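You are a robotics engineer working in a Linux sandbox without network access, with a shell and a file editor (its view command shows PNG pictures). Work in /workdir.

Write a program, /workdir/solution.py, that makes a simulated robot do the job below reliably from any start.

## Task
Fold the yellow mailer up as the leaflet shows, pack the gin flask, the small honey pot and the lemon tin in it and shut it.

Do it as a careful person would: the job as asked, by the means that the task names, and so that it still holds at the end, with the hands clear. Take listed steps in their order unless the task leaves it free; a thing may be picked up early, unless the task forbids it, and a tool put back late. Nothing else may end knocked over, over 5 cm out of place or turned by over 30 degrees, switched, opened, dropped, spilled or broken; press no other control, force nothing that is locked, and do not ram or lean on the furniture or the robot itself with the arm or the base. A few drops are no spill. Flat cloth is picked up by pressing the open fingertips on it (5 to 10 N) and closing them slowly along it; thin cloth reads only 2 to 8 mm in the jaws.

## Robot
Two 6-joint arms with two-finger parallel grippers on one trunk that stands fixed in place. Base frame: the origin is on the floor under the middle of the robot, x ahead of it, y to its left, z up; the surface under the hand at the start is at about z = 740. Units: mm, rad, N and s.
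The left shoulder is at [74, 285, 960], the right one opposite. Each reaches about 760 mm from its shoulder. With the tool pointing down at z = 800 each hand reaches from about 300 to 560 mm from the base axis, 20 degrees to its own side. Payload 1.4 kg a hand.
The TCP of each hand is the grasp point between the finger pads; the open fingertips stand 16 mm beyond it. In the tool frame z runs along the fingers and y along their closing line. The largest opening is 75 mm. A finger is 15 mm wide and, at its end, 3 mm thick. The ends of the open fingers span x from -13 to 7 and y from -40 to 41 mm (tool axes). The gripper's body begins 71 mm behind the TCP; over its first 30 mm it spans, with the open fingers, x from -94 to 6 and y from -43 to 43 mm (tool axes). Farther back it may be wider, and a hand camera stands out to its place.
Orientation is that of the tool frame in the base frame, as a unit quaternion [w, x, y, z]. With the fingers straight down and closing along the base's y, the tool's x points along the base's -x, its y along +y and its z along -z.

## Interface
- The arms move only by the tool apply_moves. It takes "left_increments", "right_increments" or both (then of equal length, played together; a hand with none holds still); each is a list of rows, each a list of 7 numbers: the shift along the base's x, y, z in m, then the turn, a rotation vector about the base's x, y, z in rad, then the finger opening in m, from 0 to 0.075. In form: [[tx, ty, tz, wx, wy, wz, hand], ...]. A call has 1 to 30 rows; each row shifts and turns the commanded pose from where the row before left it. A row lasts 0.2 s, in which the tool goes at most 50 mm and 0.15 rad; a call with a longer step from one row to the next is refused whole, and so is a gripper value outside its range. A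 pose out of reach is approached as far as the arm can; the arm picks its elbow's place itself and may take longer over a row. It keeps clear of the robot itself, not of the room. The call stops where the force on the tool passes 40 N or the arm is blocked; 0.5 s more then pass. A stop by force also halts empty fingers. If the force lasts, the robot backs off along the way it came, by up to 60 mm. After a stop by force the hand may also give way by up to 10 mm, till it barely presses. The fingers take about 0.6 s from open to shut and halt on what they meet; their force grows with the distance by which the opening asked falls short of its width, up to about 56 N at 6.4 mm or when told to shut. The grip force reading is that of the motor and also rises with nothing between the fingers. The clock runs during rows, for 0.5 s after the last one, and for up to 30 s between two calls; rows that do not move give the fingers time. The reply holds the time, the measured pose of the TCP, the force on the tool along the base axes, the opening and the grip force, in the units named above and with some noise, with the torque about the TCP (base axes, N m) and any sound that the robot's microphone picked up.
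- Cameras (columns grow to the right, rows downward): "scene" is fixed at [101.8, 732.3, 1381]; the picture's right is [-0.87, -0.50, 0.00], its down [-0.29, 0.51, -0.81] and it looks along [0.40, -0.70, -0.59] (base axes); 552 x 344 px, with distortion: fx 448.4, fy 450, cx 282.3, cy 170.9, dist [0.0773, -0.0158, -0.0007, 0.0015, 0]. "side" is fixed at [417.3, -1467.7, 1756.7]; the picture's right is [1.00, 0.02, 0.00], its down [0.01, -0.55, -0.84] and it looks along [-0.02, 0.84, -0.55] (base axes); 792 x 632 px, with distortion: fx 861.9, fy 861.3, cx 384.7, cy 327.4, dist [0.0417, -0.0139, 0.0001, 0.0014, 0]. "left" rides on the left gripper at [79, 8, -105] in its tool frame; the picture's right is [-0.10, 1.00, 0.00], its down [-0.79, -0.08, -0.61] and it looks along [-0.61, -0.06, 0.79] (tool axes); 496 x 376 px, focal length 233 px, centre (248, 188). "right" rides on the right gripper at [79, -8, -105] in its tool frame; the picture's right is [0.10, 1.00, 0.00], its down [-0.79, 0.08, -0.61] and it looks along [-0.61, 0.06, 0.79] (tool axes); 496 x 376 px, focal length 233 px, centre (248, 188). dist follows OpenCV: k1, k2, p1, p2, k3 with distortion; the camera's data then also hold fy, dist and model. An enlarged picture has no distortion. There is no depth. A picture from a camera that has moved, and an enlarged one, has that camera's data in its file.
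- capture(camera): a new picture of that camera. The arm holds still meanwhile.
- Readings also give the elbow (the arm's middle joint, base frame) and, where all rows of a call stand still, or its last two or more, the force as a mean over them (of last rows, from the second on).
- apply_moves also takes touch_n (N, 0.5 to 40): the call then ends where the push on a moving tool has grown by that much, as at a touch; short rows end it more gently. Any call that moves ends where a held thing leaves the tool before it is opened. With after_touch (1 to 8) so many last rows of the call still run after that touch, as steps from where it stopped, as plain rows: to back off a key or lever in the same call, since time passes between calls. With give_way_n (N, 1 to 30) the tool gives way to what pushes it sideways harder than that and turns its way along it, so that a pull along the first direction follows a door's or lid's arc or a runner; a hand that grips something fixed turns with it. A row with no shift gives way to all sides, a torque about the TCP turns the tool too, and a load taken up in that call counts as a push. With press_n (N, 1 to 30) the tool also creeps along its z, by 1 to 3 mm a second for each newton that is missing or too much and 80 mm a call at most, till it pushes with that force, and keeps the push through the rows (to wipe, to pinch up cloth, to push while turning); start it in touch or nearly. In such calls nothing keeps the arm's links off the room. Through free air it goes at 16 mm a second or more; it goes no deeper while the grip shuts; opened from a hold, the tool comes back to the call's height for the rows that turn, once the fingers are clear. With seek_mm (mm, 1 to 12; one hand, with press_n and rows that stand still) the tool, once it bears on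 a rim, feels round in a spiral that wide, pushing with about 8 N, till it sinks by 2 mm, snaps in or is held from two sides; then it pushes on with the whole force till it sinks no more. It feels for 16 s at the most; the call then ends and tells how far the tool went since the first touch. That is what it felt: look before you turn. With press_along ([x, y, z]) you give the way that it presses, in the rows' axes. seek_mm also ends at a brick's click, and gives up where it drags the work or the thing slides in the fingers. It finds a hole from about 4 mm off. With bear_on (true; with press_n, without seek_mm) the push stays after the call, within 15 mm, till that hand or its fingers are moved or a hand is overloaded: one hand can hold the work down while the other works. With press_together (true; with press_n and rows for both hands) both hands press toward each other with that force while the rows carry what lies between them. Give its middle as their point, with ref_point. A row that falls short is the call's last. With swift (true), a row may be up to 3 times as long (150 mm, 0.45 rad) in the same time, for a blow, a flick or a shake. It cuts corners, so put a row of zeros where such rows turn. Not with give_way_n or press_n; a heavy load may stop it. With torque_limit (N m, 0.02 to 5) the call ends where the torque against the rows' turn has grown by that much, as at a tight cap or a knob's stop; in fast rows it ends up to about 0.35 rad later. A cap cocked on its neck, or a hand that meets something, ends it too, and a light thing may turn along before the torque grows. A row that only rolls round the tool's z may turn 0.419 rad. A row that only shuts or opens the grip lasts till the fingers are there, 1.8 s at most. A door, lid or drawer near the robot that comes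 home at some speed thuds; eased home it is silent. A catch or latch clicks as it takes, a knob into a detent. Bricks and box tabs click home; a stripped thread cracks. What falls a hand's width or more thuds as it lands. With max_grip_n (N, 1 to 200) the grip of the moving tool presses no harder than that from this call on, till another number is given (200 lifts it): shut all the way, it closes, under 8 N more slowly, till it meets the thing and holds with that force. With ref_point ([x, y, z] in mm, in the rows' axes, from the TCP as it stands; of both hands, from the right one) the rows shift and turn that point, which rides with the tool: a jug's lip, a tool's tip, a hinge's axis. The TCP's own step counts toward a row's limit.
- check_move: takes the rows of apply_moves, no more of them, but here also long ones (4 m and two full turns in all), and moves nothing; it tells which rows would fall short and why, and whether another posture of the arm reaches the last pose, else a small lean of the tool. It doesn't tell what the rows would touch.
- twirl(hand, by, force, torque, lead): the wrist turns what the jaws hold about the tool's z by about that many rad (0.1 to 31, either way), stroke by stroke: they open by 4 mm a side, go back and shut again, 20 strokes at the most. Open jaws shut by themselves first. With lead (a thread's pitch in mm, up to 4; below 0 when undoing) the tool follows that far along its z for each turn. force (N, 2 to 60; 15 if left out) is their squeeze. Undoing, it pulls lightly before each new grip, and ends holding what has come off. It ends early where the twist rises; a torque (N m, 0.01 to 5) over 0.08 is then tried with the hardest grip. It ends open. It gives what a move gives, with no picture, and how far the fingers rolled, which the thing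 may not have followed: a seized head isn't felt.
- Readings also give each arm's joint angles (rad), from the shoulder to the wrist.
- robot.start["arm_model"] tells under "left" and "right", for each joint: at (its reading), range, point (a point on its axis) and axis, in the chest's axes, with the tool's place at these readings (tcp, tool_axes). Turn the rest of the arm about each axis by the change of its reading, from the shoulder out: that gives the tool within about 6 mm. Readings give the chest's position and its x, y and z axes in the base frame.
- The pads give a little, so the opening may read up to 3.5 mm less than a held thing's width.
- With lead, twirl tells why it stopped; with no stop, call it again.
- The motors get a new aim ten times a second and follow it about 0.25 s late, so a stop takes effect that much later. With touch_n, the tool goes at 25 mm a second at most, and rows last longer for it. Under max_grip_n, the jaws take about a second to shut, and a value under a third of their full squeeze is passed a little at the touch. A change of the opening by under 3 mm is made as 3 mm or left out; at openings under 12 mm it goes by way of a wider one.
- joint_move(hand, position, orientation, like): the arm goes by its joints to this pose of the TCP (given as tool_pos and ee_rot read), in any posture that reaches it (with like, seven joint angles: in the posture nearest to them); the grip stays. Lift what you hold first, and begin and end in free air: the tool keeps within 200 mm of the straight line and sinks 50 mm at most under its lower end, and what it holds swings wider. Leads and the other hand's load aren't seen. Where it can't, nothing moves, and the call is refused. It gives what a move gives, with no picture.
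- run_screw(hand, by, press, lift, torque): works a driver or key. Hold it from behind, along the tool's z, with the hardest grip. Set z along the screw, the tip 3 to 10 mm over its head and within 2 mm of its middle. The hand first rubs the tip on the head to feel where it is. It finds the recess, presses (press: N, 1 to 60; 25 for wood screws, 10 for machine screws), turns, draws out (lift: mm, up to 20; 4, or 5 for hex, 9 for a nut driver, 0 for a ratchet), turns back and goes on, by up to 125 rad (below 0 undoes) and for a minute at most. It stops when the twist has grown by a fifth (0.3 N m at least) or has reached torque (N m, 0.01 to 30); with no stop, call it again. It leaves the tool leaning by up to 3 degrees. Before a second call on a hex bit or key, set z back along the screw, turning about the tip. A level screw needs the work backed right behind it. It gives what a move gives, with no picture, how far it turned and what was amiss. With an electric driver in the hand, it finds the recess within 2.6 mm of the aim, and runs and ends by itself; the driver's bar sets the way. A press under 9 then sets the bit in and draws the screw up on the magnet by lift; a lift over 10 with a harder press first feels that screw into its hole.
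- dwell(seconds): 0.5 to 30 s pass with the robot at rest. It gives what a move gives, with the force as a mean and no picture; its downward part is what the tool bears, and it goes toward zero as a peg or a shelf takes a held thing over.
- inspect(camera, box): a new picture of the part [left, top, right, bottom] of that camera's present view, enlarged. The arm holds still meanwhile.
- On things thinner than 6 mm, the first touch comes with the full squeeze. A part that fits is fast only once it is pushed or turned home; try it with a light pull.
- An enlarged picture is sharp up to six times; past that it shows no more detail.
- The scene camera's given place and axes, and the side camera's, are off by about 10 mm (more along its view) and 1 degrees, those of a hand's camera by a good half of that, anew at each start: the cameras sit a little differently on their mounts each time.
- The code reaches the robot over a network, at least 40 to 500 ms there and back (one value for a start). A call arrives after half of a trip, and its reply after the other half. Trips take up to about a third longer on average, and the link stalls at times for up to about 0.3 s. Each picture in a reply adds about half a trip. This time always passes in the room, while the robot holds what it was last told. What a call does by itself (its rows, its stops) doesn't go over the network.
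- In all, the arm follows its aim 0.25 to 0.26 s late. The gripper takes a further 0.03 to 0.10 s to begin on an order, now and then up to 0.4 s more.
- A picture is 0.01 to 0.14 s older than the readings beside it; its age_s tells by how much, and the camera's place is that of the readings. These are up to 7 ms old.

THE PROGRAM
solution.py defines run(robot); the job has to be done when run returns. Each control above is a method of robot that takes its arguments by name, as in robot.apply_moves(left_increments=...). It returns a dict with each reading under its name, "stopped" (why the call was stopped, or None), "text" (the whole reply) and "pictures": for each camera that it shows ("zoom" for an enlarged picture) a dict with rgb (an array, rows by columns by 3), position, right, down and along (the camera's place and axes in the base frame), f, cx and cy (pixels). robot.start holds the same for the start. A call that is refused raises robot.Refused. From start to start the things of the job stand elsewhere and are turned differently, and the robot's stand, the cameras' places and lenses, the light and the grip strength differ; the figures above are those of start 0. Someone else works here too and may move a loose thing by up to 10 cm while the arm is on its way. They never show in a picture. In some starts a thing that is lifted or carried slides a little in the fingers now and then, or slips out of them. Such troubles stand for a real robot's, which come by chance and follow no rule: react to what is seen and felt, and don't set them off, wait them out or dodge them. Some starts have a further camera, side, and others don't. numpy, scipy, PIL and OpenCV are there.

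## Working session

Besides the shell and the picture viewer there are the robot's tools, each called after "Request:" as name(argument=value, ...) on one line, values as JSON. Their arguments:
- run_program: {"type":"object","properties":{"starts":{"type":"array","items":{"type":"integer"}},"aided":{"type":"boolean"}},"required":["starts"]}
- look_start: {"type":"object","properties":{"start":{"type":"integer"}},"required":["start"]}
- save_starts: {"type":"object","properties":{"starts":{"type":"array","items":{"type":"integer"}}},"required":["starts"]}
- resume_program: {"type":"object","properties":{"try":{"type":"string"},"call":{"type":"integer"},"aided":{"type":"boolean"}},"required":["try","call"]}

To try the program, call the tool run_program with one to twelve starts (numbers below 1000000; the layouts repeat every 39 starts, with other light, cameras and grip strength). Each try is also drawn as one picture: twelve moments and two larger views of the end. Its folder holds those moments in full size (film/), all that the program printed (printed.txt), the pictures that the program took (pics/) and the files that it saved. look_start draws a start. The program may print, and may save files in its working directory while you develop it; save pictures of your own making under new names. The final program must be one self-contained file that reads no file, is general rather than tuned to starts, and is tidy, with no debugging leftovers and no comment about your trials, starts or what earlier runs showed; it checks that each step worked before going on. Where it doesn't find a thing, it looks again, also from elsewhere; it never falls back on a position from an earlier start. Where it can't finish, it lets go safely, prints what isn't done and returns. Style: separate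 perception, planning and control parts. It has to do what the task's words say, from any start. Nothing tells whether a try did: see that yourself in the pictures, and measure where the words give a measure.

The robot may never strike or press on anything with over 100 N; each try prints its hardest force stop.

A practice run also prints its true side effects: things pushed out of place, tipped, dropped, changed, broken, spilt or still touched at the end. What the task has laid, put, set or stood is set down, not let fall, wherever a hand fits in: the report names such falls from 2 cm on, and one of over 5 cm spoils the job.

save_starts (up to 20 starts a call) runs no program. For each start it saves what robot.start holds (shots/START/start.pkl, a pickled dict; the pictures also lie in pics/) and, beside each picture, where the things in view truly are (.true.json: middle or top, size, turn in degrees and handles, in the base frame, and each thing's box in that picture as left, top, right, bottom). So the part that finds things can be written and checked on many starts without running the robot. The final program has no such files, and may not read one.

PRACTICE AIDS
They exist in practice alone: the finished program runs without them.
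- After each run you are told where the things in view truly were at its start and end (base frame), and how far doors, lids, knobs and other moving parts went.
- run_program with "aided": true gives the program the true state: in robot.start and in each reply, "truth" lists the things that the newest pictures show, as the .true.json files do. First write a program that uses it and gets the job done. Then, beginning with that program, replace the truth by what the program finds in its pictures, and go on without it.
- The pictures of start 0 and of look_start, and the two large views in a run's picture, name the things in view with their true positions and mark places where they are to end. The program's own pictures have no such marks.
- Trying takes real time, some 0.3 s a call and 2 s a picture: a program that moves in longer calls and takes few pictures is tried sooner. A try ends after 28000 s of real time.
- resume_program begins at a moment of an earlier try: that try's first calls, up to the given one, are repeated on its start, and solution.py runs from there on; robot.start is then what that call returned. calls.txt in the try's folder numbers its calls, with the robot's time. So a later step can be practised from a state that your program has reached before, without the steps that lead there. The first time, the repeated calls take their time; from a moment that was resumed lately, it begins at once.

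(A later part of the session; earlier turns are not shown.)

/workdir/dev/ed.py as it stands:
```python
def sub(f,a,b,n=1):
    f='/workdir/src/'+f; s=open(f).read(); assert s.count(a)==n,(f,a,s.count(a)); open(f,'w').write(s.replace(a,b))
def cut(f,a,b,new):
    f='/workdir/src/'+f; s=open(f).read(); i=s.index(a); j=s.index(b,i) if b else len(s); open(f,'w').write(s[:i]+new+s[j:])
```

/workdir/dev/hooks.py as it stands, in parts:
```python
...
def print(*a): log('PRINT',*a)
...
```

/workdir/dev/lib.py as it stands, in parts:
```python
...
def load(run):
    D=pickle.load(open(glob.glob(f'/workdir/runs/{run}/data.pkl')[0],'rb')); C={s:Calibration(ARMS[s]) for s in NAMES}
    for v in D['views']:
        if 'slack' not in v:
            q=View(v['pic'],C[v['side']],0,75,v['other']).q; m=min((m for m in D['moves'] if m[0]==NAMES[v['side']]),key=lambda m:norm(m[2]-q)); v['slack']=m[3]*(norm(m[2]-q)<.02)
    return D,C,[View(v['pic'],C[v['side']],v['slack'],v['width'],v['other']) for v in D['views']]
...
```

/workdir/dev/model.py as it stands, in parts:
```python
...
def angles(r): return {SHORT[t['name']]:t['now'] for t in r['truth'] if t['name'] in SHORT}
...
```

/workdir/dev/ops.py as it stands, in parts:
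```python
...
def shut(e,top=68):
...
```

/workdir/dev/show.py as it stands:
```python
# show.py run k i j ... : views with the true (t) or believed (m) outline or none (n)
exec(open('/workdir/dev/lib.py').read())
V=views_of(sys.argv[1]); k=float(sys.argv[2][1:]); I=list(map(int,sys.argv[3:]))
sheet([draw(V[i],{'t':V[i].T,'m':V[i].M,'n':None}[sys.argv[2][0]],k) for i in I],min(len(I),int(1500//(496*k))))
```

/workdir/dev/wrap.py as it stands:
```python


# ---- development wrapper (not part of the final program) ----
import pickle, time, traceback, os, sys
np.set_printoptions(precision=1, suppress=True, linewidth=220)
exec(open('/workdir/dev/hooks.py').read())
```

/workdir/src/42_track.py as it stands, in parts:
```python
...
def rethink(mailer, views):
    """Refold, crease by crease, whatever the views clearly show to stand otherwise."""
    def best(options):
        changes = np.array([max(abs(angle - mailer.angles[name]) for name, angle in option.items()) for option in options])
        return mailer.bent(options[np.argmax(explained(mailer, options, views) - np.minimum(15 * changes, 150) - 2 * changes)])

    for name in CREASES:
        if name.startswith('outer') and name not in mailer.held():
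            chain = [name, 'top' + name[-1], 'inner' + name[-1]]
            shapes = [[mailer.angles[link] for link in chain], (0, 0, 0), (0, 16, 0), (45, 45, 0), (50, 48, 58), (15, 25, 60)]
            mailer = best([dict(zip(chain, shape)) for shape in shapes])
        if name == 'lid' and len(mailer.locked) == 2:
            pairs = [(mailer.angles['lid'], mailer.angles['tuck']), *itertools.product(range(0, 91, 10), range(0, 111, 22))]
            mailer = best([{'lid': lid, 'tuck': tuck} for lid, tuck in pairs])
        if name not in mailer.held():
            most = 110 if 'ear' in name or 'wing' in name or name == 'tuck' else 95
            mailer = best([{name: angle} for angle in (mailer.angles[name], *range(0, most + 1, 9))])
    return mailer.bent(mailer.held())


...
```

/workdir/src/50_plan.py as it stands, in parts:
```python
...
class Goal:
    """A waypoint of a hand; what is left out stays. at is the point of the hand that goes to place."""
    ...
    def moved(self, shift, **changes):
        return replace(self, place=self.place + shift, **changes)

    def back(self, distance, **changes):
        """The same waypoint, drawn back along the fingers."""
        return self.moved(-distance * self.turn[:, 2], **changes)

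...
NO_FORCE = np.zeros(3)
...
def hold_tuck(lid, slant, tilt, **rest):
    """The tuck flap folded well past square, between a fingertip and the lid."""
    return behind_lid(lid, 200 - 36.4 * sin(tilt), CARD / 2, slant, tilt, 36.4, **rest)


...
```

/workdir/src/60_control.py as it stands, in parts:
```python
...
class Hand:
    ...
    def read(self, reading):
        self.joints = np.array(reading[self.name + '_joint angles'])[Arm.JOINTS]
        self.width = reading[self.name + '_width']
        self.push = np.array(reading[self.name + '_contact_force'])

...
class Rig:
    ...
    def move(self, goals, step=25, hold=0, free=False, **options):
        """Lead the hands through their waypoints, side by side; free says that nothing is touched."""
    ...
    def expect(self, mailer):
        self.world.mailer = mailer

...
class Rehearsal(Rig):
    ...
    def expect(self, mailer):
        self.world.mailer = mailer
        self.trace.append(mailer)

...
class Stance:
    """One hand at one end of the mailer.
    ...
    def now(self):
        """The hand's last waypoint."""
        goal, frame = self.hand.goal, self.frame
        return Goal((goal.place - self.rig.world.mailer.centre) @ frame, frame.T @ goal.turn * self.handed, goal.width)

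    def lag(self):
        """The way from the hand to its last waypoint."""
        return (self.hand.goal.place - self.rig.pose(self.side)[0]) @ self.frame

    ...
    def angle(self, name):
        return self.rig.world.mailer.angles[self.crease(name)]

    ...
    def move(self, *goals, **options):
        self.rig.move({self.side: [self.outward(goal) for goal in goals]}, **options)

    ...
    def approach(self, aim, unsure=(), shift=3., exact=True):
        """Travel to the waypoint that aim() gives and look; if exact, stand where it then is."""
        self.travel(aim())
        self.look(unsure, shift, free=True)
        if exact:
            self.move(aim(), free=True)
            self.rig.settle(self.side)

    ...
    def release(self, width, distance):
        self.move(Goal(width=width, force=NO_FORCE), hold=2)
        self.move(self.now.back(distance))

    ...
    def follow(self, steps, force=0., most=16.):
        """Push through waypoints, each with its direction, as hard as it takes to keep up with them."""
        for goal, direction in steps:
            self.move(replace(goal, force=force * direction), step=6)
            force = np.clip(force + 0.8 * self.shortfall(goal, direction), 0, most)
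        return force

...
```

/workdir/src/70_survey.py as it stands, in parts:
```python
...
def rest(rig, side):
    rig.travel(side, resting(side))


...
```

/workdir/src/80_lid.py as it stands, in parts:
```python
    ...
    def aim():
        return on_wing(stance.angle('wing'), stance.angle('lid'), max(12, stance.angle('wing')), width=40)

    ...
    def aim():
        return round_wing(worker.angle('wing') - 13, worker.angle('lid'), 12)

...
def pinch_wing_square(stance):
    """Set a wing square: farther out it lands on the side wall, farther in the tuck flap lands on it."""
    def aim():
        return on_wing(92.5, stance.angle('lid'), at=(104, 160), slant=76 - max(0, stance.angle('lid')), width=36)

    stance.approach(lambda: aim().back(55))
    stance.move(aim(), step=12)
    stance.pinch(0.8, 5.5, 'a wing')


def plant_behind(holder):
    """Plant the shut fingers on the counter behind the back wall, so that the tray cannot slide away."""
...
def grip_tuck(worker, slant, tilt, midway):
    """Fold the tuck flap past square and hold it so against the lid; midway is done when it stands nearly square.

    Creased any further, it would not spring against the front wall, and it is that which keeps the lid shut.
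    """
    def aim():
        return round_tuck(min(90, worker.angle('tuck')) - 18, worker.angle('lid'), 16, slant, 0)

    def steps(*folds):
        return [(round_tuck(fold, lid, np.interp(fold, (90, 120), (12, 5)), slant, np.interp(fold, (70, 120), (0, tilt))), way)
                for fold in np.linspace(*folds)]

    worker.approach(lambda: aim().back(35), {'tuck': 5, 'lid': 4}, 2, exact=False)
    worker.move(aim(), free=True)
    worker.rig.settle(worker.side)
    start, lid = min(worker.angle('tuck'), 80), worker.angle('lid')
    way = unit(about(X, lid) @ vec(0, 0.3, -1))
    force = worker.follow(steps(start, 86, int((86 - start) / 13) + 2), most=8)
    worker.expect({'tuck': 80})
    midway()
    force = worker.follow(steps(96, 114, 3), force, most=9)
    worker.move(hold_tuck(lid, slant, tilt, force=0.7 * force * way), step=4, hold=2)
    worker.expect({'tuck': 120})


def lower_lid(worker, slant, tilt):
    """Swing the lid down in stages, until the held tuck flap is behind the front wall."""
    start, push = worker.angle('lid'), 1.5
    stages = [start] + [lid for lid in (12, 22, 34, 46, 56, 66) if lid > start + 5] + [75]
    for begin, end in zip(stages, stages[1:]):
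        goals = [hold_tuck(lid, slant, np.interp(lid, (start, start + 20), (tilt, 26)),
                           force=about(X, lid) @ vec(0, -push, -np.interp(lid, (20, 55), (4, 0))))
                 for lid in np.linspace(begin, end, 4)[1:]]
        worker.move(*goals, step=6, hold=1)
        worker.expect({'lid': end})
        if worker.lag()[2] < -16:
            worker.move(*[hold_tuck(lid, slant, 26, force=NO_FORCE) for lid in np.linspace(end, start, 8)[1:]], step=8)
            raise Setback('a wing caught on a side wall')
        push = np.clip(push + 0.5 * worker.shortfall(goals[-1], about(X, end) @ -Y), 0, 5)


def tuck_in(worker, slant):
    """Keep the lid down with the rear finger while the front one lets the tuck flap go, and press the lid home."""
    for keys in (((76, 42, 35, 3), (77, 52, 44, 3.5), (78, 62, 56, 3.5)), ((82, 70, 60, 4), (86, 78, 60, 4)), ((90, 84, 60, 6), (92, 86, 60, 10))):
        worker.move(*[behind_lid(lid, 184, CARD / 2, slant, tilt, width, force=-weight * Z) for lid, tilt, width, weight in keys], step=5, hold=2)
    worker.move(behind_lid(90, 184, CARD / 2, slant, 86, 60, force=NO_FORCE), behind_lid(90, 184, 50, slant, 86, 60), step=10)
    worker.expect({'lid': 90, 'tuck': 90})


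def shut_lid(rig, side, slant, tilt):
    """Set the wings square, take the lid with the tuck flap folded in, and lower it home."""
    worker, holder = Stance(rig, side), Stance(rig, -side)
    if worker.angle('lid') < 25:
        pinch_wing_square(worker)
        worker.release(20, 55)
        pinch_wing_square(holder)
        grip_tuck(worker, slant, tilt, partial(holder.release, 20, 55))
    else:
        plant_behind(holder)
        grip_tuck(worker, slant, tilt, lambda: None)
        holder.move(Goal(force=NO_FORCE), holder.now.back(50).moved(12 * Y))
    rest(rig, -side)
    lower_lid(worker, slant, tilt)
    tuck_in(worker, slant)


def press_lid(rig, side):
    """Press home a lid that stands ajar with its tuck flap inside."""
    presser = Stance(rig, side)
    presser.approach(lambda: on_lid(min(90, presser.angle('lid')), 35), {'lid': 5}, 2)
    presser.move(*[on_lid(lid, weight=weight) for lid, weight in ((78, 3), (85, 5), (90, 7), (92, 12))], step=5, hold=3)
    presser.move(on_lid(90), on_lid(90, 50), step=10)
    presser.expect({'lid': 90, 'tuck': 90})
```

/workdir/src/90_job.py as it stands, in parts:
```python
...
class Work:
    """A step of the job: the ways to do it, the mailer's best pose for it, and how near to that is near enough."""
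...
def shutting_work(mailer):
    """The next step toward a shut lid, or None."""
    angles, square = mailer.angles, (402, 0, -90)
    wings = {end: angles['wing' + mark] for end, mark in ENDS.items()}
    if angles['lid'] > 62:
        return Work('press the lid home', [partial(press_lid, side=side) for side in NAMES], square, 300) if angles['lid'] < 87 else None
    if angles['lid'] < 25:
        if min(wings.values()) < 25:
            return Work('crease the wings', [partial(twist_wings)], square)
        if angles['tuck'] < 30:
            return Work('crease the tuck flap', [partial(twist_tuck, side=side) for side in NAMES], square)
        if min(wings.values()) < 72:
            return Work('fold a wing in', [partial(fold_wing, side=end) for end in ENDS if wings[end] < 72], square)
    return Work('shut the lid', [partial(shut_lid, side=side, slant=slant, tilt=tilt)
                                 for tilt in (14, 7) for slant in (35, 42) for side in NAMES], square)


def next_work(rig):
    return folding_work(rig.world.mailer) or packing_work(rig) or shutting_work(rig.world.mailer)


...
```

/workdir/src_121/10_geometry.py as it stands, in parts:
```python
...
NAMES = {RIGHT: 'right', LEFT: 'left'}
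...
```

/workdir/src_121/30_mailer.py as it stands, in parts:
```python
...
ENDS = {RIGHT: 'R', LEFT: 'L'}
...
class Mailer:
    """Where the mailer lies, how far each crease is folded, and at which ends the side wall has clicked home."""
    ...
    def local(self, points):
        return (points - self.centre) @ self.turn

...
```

View /workdir/v/a.png

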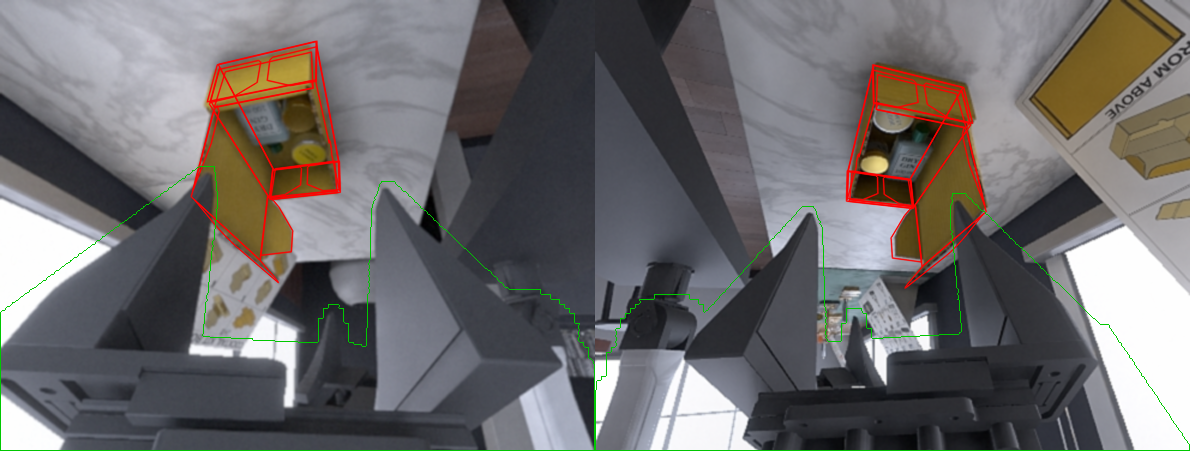

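```bash
cd /workdir && cat > /tmp/t.py <<'EOF'
exec(open('/workdir/dev/lib.py').read())
for run in ['131_start39','131_start60']:
    D=pickle.load(open('/workdir/runs/'+run+'/data.pkl','rb')); V=D['views']
    for i,d in enumerate(V):
        if d['who'].startswith(('pinch_wing_s','grip_t')):
            T=Mailer(*d['T']); M=Mailer(*V[i+1]['M']); print(i,d['n'],d['who'][:8],T.local(Mailer(*d['M']).centre)[:2].round(1),'->',T.local(M.centre)[:2].round(1),[(k,round(M.angles[k]),round(T.angles[k])) for k in('back','lid','tuck','wingR','wingL')])
            if d['who'][0]=='g': n=d['n']; break
    for c in D['cmd']:
        if n<c[0]<n+16: print('  ',c[0],c[1],c[-1][:9],(c[7]@T.turn).round(1),(c[8]@T.turn).round(0))
EOF
python3 /tmp/t.py; python3 dev/show.py 131_start39 m1.2 119 120 >/dev/null
```

```text
118 574 pinch_wi [ 0.3 -2.3] -> [ 3.4 -0.9] [('back', 90, 90), ('lid', -1, -1), ('tuck', 29, 31), ('wingR', 92, 101), ('wingL', 92, 94)]
119 583 pinch_wi [ 3.4 -0.9] -> [-0. -6.] [('back', 90, 90), ('lid', -2, -1), ('tuck', 27, 31), ('wingR', 92, 90), ('wingL', 92, 94)]
120 591 grip_tuc [ 0.1 -7. ] -> [-0.8 -1.3] [('back', 90, 90), ('lid', 90, -1), ('tuck', 90, 31), ('wingR', 92, 90), ('wingL', 92, 94)]
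   592 1 grip_tuck [0. 0. 0.] [ 1. -1. -1.]
   593 1 grip_tuck [0. 0. 0.] [ 0. -2.  3.]
   594 1 grip_tuck [0. 0. 0.] [ 0. -5. -1.]
   595 1 grip_tuck [0. 0. 0.] [ 1. -7. -3.]
   596 1 grip_tuck [-0.   0.1 -0.3] [ 4. -9. -6.]
   597 1 grip_tuck [-0.   0.3 -1. ] [  3. -11.  -9.]
   598 -1 grip_tuck [0. 0. 0.] [-1. -1. -1.]
   599 -1 grip_tuck [0. 0. 0.] [ 1.  1. -1.]
   600 1 grip_tuck [-0.   0.6 -2.3] [ 1. -3. -9.]
   601 1 grip_tuck [-0.1  1.1 -3.8] [ 1. -1. -9.]
   602 1 grip_tuck [-0.1  1.5 -5.4] [ 0.  1. -9.]
   603 1 grip_tuck [-0.1  1.4 -4.9] [  1.   1. -11.]
   606 -1 rest [0. 0. 0.] [-1.  1.  1.]
122 599 pinch_wi [ 1.3 -0.5] -> [6.2 4.1] [('back', 90, 90), ('lid', 0, -1), ('tuck', 32, 33), ('wingR', 92, 92), ('wingL', 92, 101)]
123 607 pinch_wi [7.2 4.1] -> [ 3. -5.] [('back', 90, 90), ('lid', -1, -1), ('tuck', 29, 33), ('wingR', 92, 90), ('wingL', 92, 101)]
124 615 grip_tuc [ 3. -6.] -> [ 3.4 -1.1] [('back', 90, 90), ('lid', 90, -1), ('tuck', 90, 33), ('wingR', 92, 90), ('wingL', 92, 94)]
   616 1 grip_tuck [0. 0. 0.] [ 2. -2.  0.]
   617 1 grip_tuck [0. 0. 0.] [ 2. -2.  0.]
   618 1 grip_tuck [0. 0. 0.] [ 0. -1.  1.]
   619 1 grip_tuck [0. 0. 0.] [ 2. -2.  0.]
   620 1 grip_tuck [0. 0. 0.] [ 2. -4. -3.]
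   621 1 grip_tuck [-0.   0.1 -0.3] [ 1. -4. -4.]
   622 1 grip_tuck [-0.   0.3 -0.9] [ 1. -5. -5.]
   623 1 grip_tuck [-0.   0.4 -1.5] [-0. -7. -8.]
   624 1 grip_tuck [-0.   0.8 -2.7] [ 0. -5. -6.]
   625 -1 grip_tuck [0. 0. 0.] [-0. -1.  0.]
   626 -1 grip_tuck [0. 0. 0.] [ 1. -1. -0.]
   627 1 grip_tuck [-0.   1.  -3.6] [-0.  2. -5.]
   628 1 grip_tuck [-0.   1.3 -4.6] [-0.  1. -3.]
   629 1 grip_tuck [-0.   1.5 -5.2] [-0.  2. -0.]
   630 1 grip_tuck [-0.   1.1 -3.7] [ 0.  1. -4.]
```

View /workdir/v/a.png

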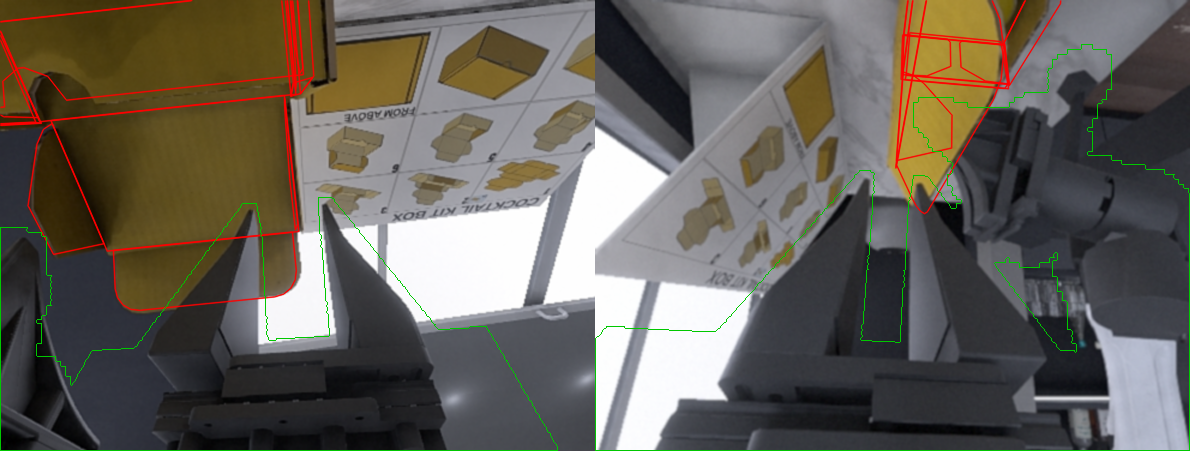

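```bash
cd /workdir && cat > /tmp/e.py <<'EOF'
exec(open('/workdir/dev/ed.py').read())
sub('80_lid.py','''    force = worker.follow(steps(96, 114, 3), force, most=9)
    worker.move(hold_tuck(lid, slant, tilt, force=0.7 * force * way), step=4, hold=2)
    worker.expect({'tuck': 120})
''','''    force = 0.75 * worker.follow(steps(96, 114, 3), force, most=9)
    for _ in range(4):
        force = worker.follow([(hold_tuck(lid, slant, tilt), way)], force, most=10)
        if worker.lag() @ way < 5:
            break
    worker.expect({'tuck': 120})
    return force
''')
sub('80_lid.py','''keeps the lid shut.
''','''keeps the lid shut.
    Tells how hard the flap pushes back.
''')
sub('80_lid.py','def lower_lid(worker, slant, tilt):','def lower_lid(worker, slant, tilt, spring):')
sub('80_lid.py','-np.interp(lid, (20, 55), (4, 0))','-np.interp(lid - start, (20, 55), (0.85 * spring, 0))')
cut('80_lid.py',"    if worker.angle('lid') < 25:","def press_lid",'''    pinch_wing_square(worker)
    worker.release(20, 55)
    pinch_wing_square(holder)
    spring = grip_tuck(worker, slant, tilt, partial(holder.release, 20, 55))
    rest(rig, -side)
    lower_lid(worker, slant, tilt, spring)
    tuck_in(worker, slant)


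def shut_lid_again(rig, side, slant, tilt):
    """Take a lid that sprang back half way, and lower it home."""
    worker, holder = Stance(rig, side), Stance(rig, -side)
    plant_behind(holder)
    lower_lid(worker, slant, tilt, 0.5 * grip_tuck(worker, slant, tilt, lambda: None))
    tuck_in(worker, slant)
    holder.move(Goal(force=NO_FORCE), holder.now.back(50).moved(12 * Y))


''')
sub('80_lid.py',"stance.approach(lambda: aim().back(55))","stance.approach(lambda: aim().back(55), shift=1.2)")
cut('90_job.py',"    if angles['lid'] < 25:","def next_work",'''    grips = [dict(side=side, slant=slant, tilt=tilt) for tilt in (14, 7) for slant in (35, 42) for side in NAMES]
    if angles['lid'] > 25:
        return Work('shut the lid again', [partial(shut_lid_again, **grip) for grip in grips], square, 120)
    if min(wings.values()) < 25:
        return Work('crease the wings', [partial(twist_wings)], square)
    if angles['tuck'] < 22:
        return Work('crease the tuck flap', [partial(twist_tuck, side=side) for side in NAMES], square)
    if min(wings.values()) < 72:
        return Work('fold a wing in', [partial(fold_wing, side=end) for end in ENDS if wings[end] < 72], square)
    return Work('shut the lid', [partial(shut_lid, **grip) for grip in grips], square)


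''')
sub('42_track.py',"*itertools.product(range(0, 91, 10), range(0, 111, 22))]","*itertools.product(range(0, 91, 10), range(0, 89, 22))]")
sub('42_track.py',"most = 110 if 'ear' in name or 'wing' in name or name == 'tuck' else 95","most = 110 if 'ear' in name or 'wing' in name else 90")
EOF
python3 /tmp/e.py; ./build.sh; cut -c1-175 runs/131_start64/log.txt | head -24; cut -c1-175 runs/131_start61/log.txt | head -16
```

```text
44 SURVEY [ 335.2 -173.   -89.5] [ 155.  695. -654.  495.] [array([440.5,  59.5])] flask:[291. 157.]e2 pot:[ 448. -494.]e3 tin:[ 283. -501.]e3
44 DO crease_ear s=1 e=1 f=1 w=1 p=0 0.1s
 63 v23 STOCK q0.97 [ 335. -173.  -89.] err[-1.  -0.5 -0. ]  | beR=96 
63 DO slide_by_ear s=1 e=1 f=1 w=1 p=10 p=[ 370. -100.  -90.] 0.2s
 79 v27 STOCK q0.96 [ 370. -101.  -90.] err[ 0.2 -0.   0.3]  | beR=90 
79 DO crease_ear s=1 e=1 f=1 w=-1 p=0 0.1s
 97 v31 STOCK q0.96 [ 370. -101.  -90.] err[-0.6 -0.1  0.3]  | feR=96 beR=90 
97 DO crease_ear s=-1 e=-1 f=1 w=-1 p=0 0.1s
 114 v35 STOCK q0.96 [ 370. -101.  -89.] err[-0.3  0.   0.3]  | feR=96 beR=90 feL=96 
114 DO crease_ear s=-1 e=-1 f=1 w=1 p=15 0.1s
120 STOP in row 1 (left hand): the force on the tool passed its limit at 40  [] scoop:2006<crease_ear:2025
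PRINT Setback while trying to crease the ears and flaps: stopped in row 1 (left hand): the force on the tool passed its limit at 40 N.
   at ['crease_ear:2025', 'scoop:2006', 'move:1782', 'move:1501'] feR=96 beR=90 feL=96
 130 v39 STOCK q0.97 [ 370. -101.  -89.] err[ 0.6 -0.6 -0.2]  | feR=96 beR=90 feL=96 
130 DO crease_ear s=-1 e=-1 f=1 w=1 p=15 0.1s
PRINT Setback while trying to crease the ears and flaps: a move would meet a fixture with its left hand.
   at ['crease_ear:2025', 'scoop:2009', 'move:1782', 'move:1500'] feR=96 beR=90 feL=96
 149 v43 STOCK q0.97 [ 370. -101.  -90.] err[ 0.5 -0.8  0.3]  | feR=96 beR=90 feL=96 
149 DO crease_flap s=1 p=0 0.1s
 164 v47 STOCK q0.97 [ 370. -101.  -89.] err[ 0.7 -0.7  0.3]  | feR=96 beR=90 tR=18 iR=5 feL=96 
164 DO crease_flap s=-1 p=0 0.1s
 181 v51 STOCK q0.97 [ 370. -101.  -89.] err[ 0.5 -0.5 -0.2]  | feR=96 beR=90 tR=18 iR=5 feL=96 tL=12 
181 DO crease_ear s=-1 e=-1 f=1 w=1 p=15 0.1s
PRINT Setback while trying to crease the ears and flaps: a move would meet a fixture with its left hand.
49 SURVEY [401.7  94.4 -62. ] [ 197.  742. -447.  639.] [array([526.7, 296. ])] flask:[419. 417.]e2 pot:[592. -23.]e2 tin:[ 372. -229.]e3
49 DO crease_ear s=1 e=1 f=1 w=-1 p=0 0.1s
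 68 v23 STOCK q0.97 [401.  93. -62.] err[ 1.1 -0.7 -0.1]  | feR=97 
68 DO park s=1 n=pot g=[15. 40.] t=[ 380. -375.] y=15.0 0.3s
PRINT Setback while trying to crease the ears and flaps: the right hand cannot reach.
   at ['park:1973', 'pick:1952', 'move:1498'] feR=97
 85 v27 STOCK q0.98 [401.  93. -62.] err[ 0.8 -1.  -0.1]  | feR=97 
85 DO park s=1 n=tin g=[15. 10.] t=[ 380. -375.] y=15.0 0.4s
 102 v30 STOCK q0.98 [401.  93. -62.] err[ 0.8 -0.9 -0.1]  | feR=97 
102 DO park s=1 n=pot g=[15. 50.] t=[ 480. -375.] y=15.0 0.2s
PRINT Setback while trying to crease the ears and flaps: the pot is not where it was.
   at ['park:1973', 'pick:1945', 'spot:1659', 'require:1650'] feR=97
 123 v37 STOCK q0.98 [401.  93. -62.] err[ 0.8 -0.8 -0. ]  | feR=97 
123 DO park s=1 n=pot g=[15. 50.] t=[ 480. -375.] y=15.0 0.2s
PRINT Setback while trying to crease the ears and flaps: the pot is not where it was.
   at ['park:1973', 'pick:1945', 'spot:1659', 'require:1650'] feR=97
```

```bash
cd /workdir && cat > /tmp/t.py <<'EOF'
exec(open('/workdir/dev/lib.py').read())
D=pickle.load(open('/workdir/runs/131_start61/data.pkl','rb')); V=D['views']
for i,d in enumerate(V):
    if 20<i<40 and d['T']: print(i,d['n'],d['who'][:5],np.round(d['things'].get('pot',(0,0))[:2]),np.round(d['tt']['pot'][:2]),end=' | ' if i%2 else '\n')
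D=pickle.load(open('/workdir/runs/131_start64/data.pkl','rb')); print(D['moves'][0][0][:700])
print(D['world']['fixtures'][1])
EOF
python3 /tmp/t.py; grep -A3 '"box leaflet"' runs/131_start64/../../shots/25/pics/*scene*.true.json 2>/dev/null | head -5; python3 dev/show.py 131_start61 n1 24 31 >/dev/null; cp v/a.png v/b.png; python3 dev/show.py 131_start64 n1 37 41 > /dev/null; python3 -c "
import cv2,numpy as np
cv2.imwrite('/workdir/v/a.png',np.vstack([cv2.imread('/workdir/v/b.png'),cv2.imread('/workdir/v/a.png')]))"; sed -n 2004,2012p solution.py | cut -c1-140; grep -n -A6 "^def leaflet_block" src/*.py | cut -c1-170
```

```text
21 56 scoop [592. -23.] [594. -25.] | 22 67 take_ [592. -23.] [594. -25.]
23 68 take_ [592. -23.] [594. -25.] | 24 70 pick: [592. -23.] [659. -25.]
25 72 pick: [662. -24.] [659. -25.] | 26 84 take_ [661. -24.] [659. -25.]
27 85 take_ [661. -24.] [659. -25.] | 28 87 pick: [661. -24.] [659. -25.]
29 101 take_ [661. -24.] [659. -25.] | 30 102 take_ [661. -24.] [659. -25.]
31 105 pick: [661. -24.] [659. -25.] | 32 114 take_ [0 0] [659. -25.]
33 115 take_ [0 0] [659. -25.] | 34 117 sweep [0 0] [659. -25.]
35 119 sweep [0 0] [659. -25.] | 36 121 sweep [0 0] [659. -25.]
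37 123 sweep [0 0] [659. -25.] | 38 126 pick: [659. -24.] [659. -25.]
39 134 take_ [0 0] [659. -25.] | clock: 336.4
left_tool_pos: [449.1, 30.7, 776.6]
left_ee_rot: [0.132, 0.023, 0.986, -0.097]
left_contact_force: [0.3, -1.4, -1.1]
left_wrist_torque: [-0.01, 0.0, -0.01]
left_width: 35.9
left_gripper_force: 0.0
left_joint angles: [0.548, 0.819, 0.0, 1.51, 0.485, 1.534, 0.506]
left_elbow: [242.1, 189.0, 1139.9]
right_tool_pos: [372.1, -152.7, 757.3]
right_ee_rot: [-0.203, 0.677, -0.671, -0.225]
right_contact_force: [0.9, -0.8, 1.5]
right_wrist_torque: [0.12, -0.12, -0.01]
right_width: 69.4
right_gripper_force: 0.0
right_joint angles: [0.269, 0.545, 0.0, 2.143, 0.304, 0.97, -1.264]
right_elbow: [211.0, -258.0, 1186.0]
left joints allow a turn about the tool's z of: [2.618, -1.571]
chest positio
{'name': 'leaflet', 'centre': array([593. , 270.3, 832.3]), 'half': array([ 70., 210., 165.]), 'turn': array([[ 0.8, -0. ,  0.6],
       [ 0. ,  1. ,  0. ],
       [-0.6,  0. ,  0.8]])}
    start = worker.angle(name)
    if start < 5:
        worker.move(Goal((edge + 6, y, 7), at=at), free=True)
        worker.rig.settle(worker.side)
        worker.rig.require(worker.rig.world.on_counter(worker.hand.goal.place, 15), 'no counter under the finger', Infeasible)
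        worker.move(Goal((edge + 6, y, -1), at=at), Goal(force=-6 * Z), Goal((edge, y, -1), at=at, force=(-6, 0, -6)),
                    Goal(force=(-6, 0, -3)), Goal(force=(-6, 0, 0)), step=3)
    else:
        low = max(start - 12, 1)
src/30_mailer.py:159:def leaflet_block(x, y, yaw, width=420):
src/30_mailer.py-160-    """The leaning leaflet and its prop, by the corner on the counter at the robot's right."""
src/30_mailer.py-161-    turn = about(Z, yaw) @ about(Y, 36)
src/30_mailer.py-162-    half = vec(70, width / 2, 165)
src/30_mailer.py-163-    return Block('leaflet', vec(x, y, TABLE) + turn @ half, half, turn)
src/30_mailer.py-164-
```

View /workdir/v/a.png

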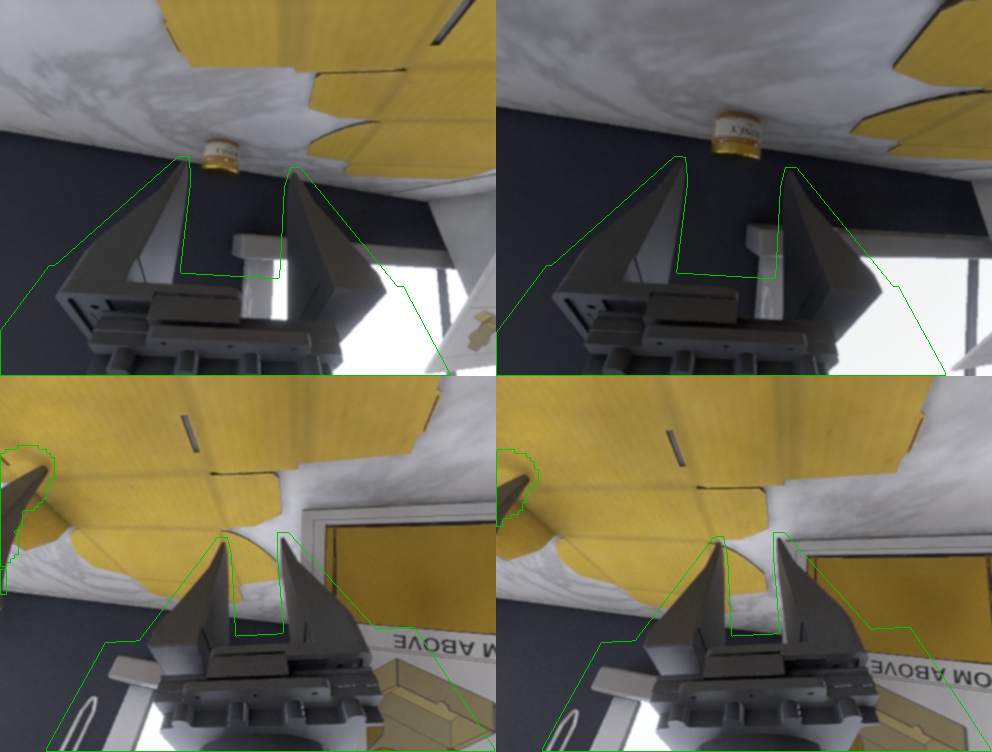

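```bash
cd /workdir && wc -l src/*.py && cat dev/opt.py && cat build.sh
```

```text
   116 src/10_geometry.py
   112 src/20_arm.py
   164 src/30_mailer.py
   382 src/40_vision.py
    57 src/42_track.py
   157 src/45_find.py
   398 src/50_plan.py
   440 src/60_control.py
   105 src/70_survey.py
    51 src/72_things.py
    96 src/74_flat.py
   179 src/76_walls.py
    62 src/78_pack.py
   170 src/80_lid.py
   223 src/90_job.py
  2712 total
dict(cheat=0,setbacks=1,freeze=1,looks=1,resume=['131'],trace=('crease_side','roll_side'),stop='squeeze_side')
#!/bin/bash
cd /workdir; cat src/*.py > solution.py
[ "$1" = final ] || cat dev/wrap.py >> solution.py
python3 -c "import ast;ast.parse(open('solution.py').read())"
```

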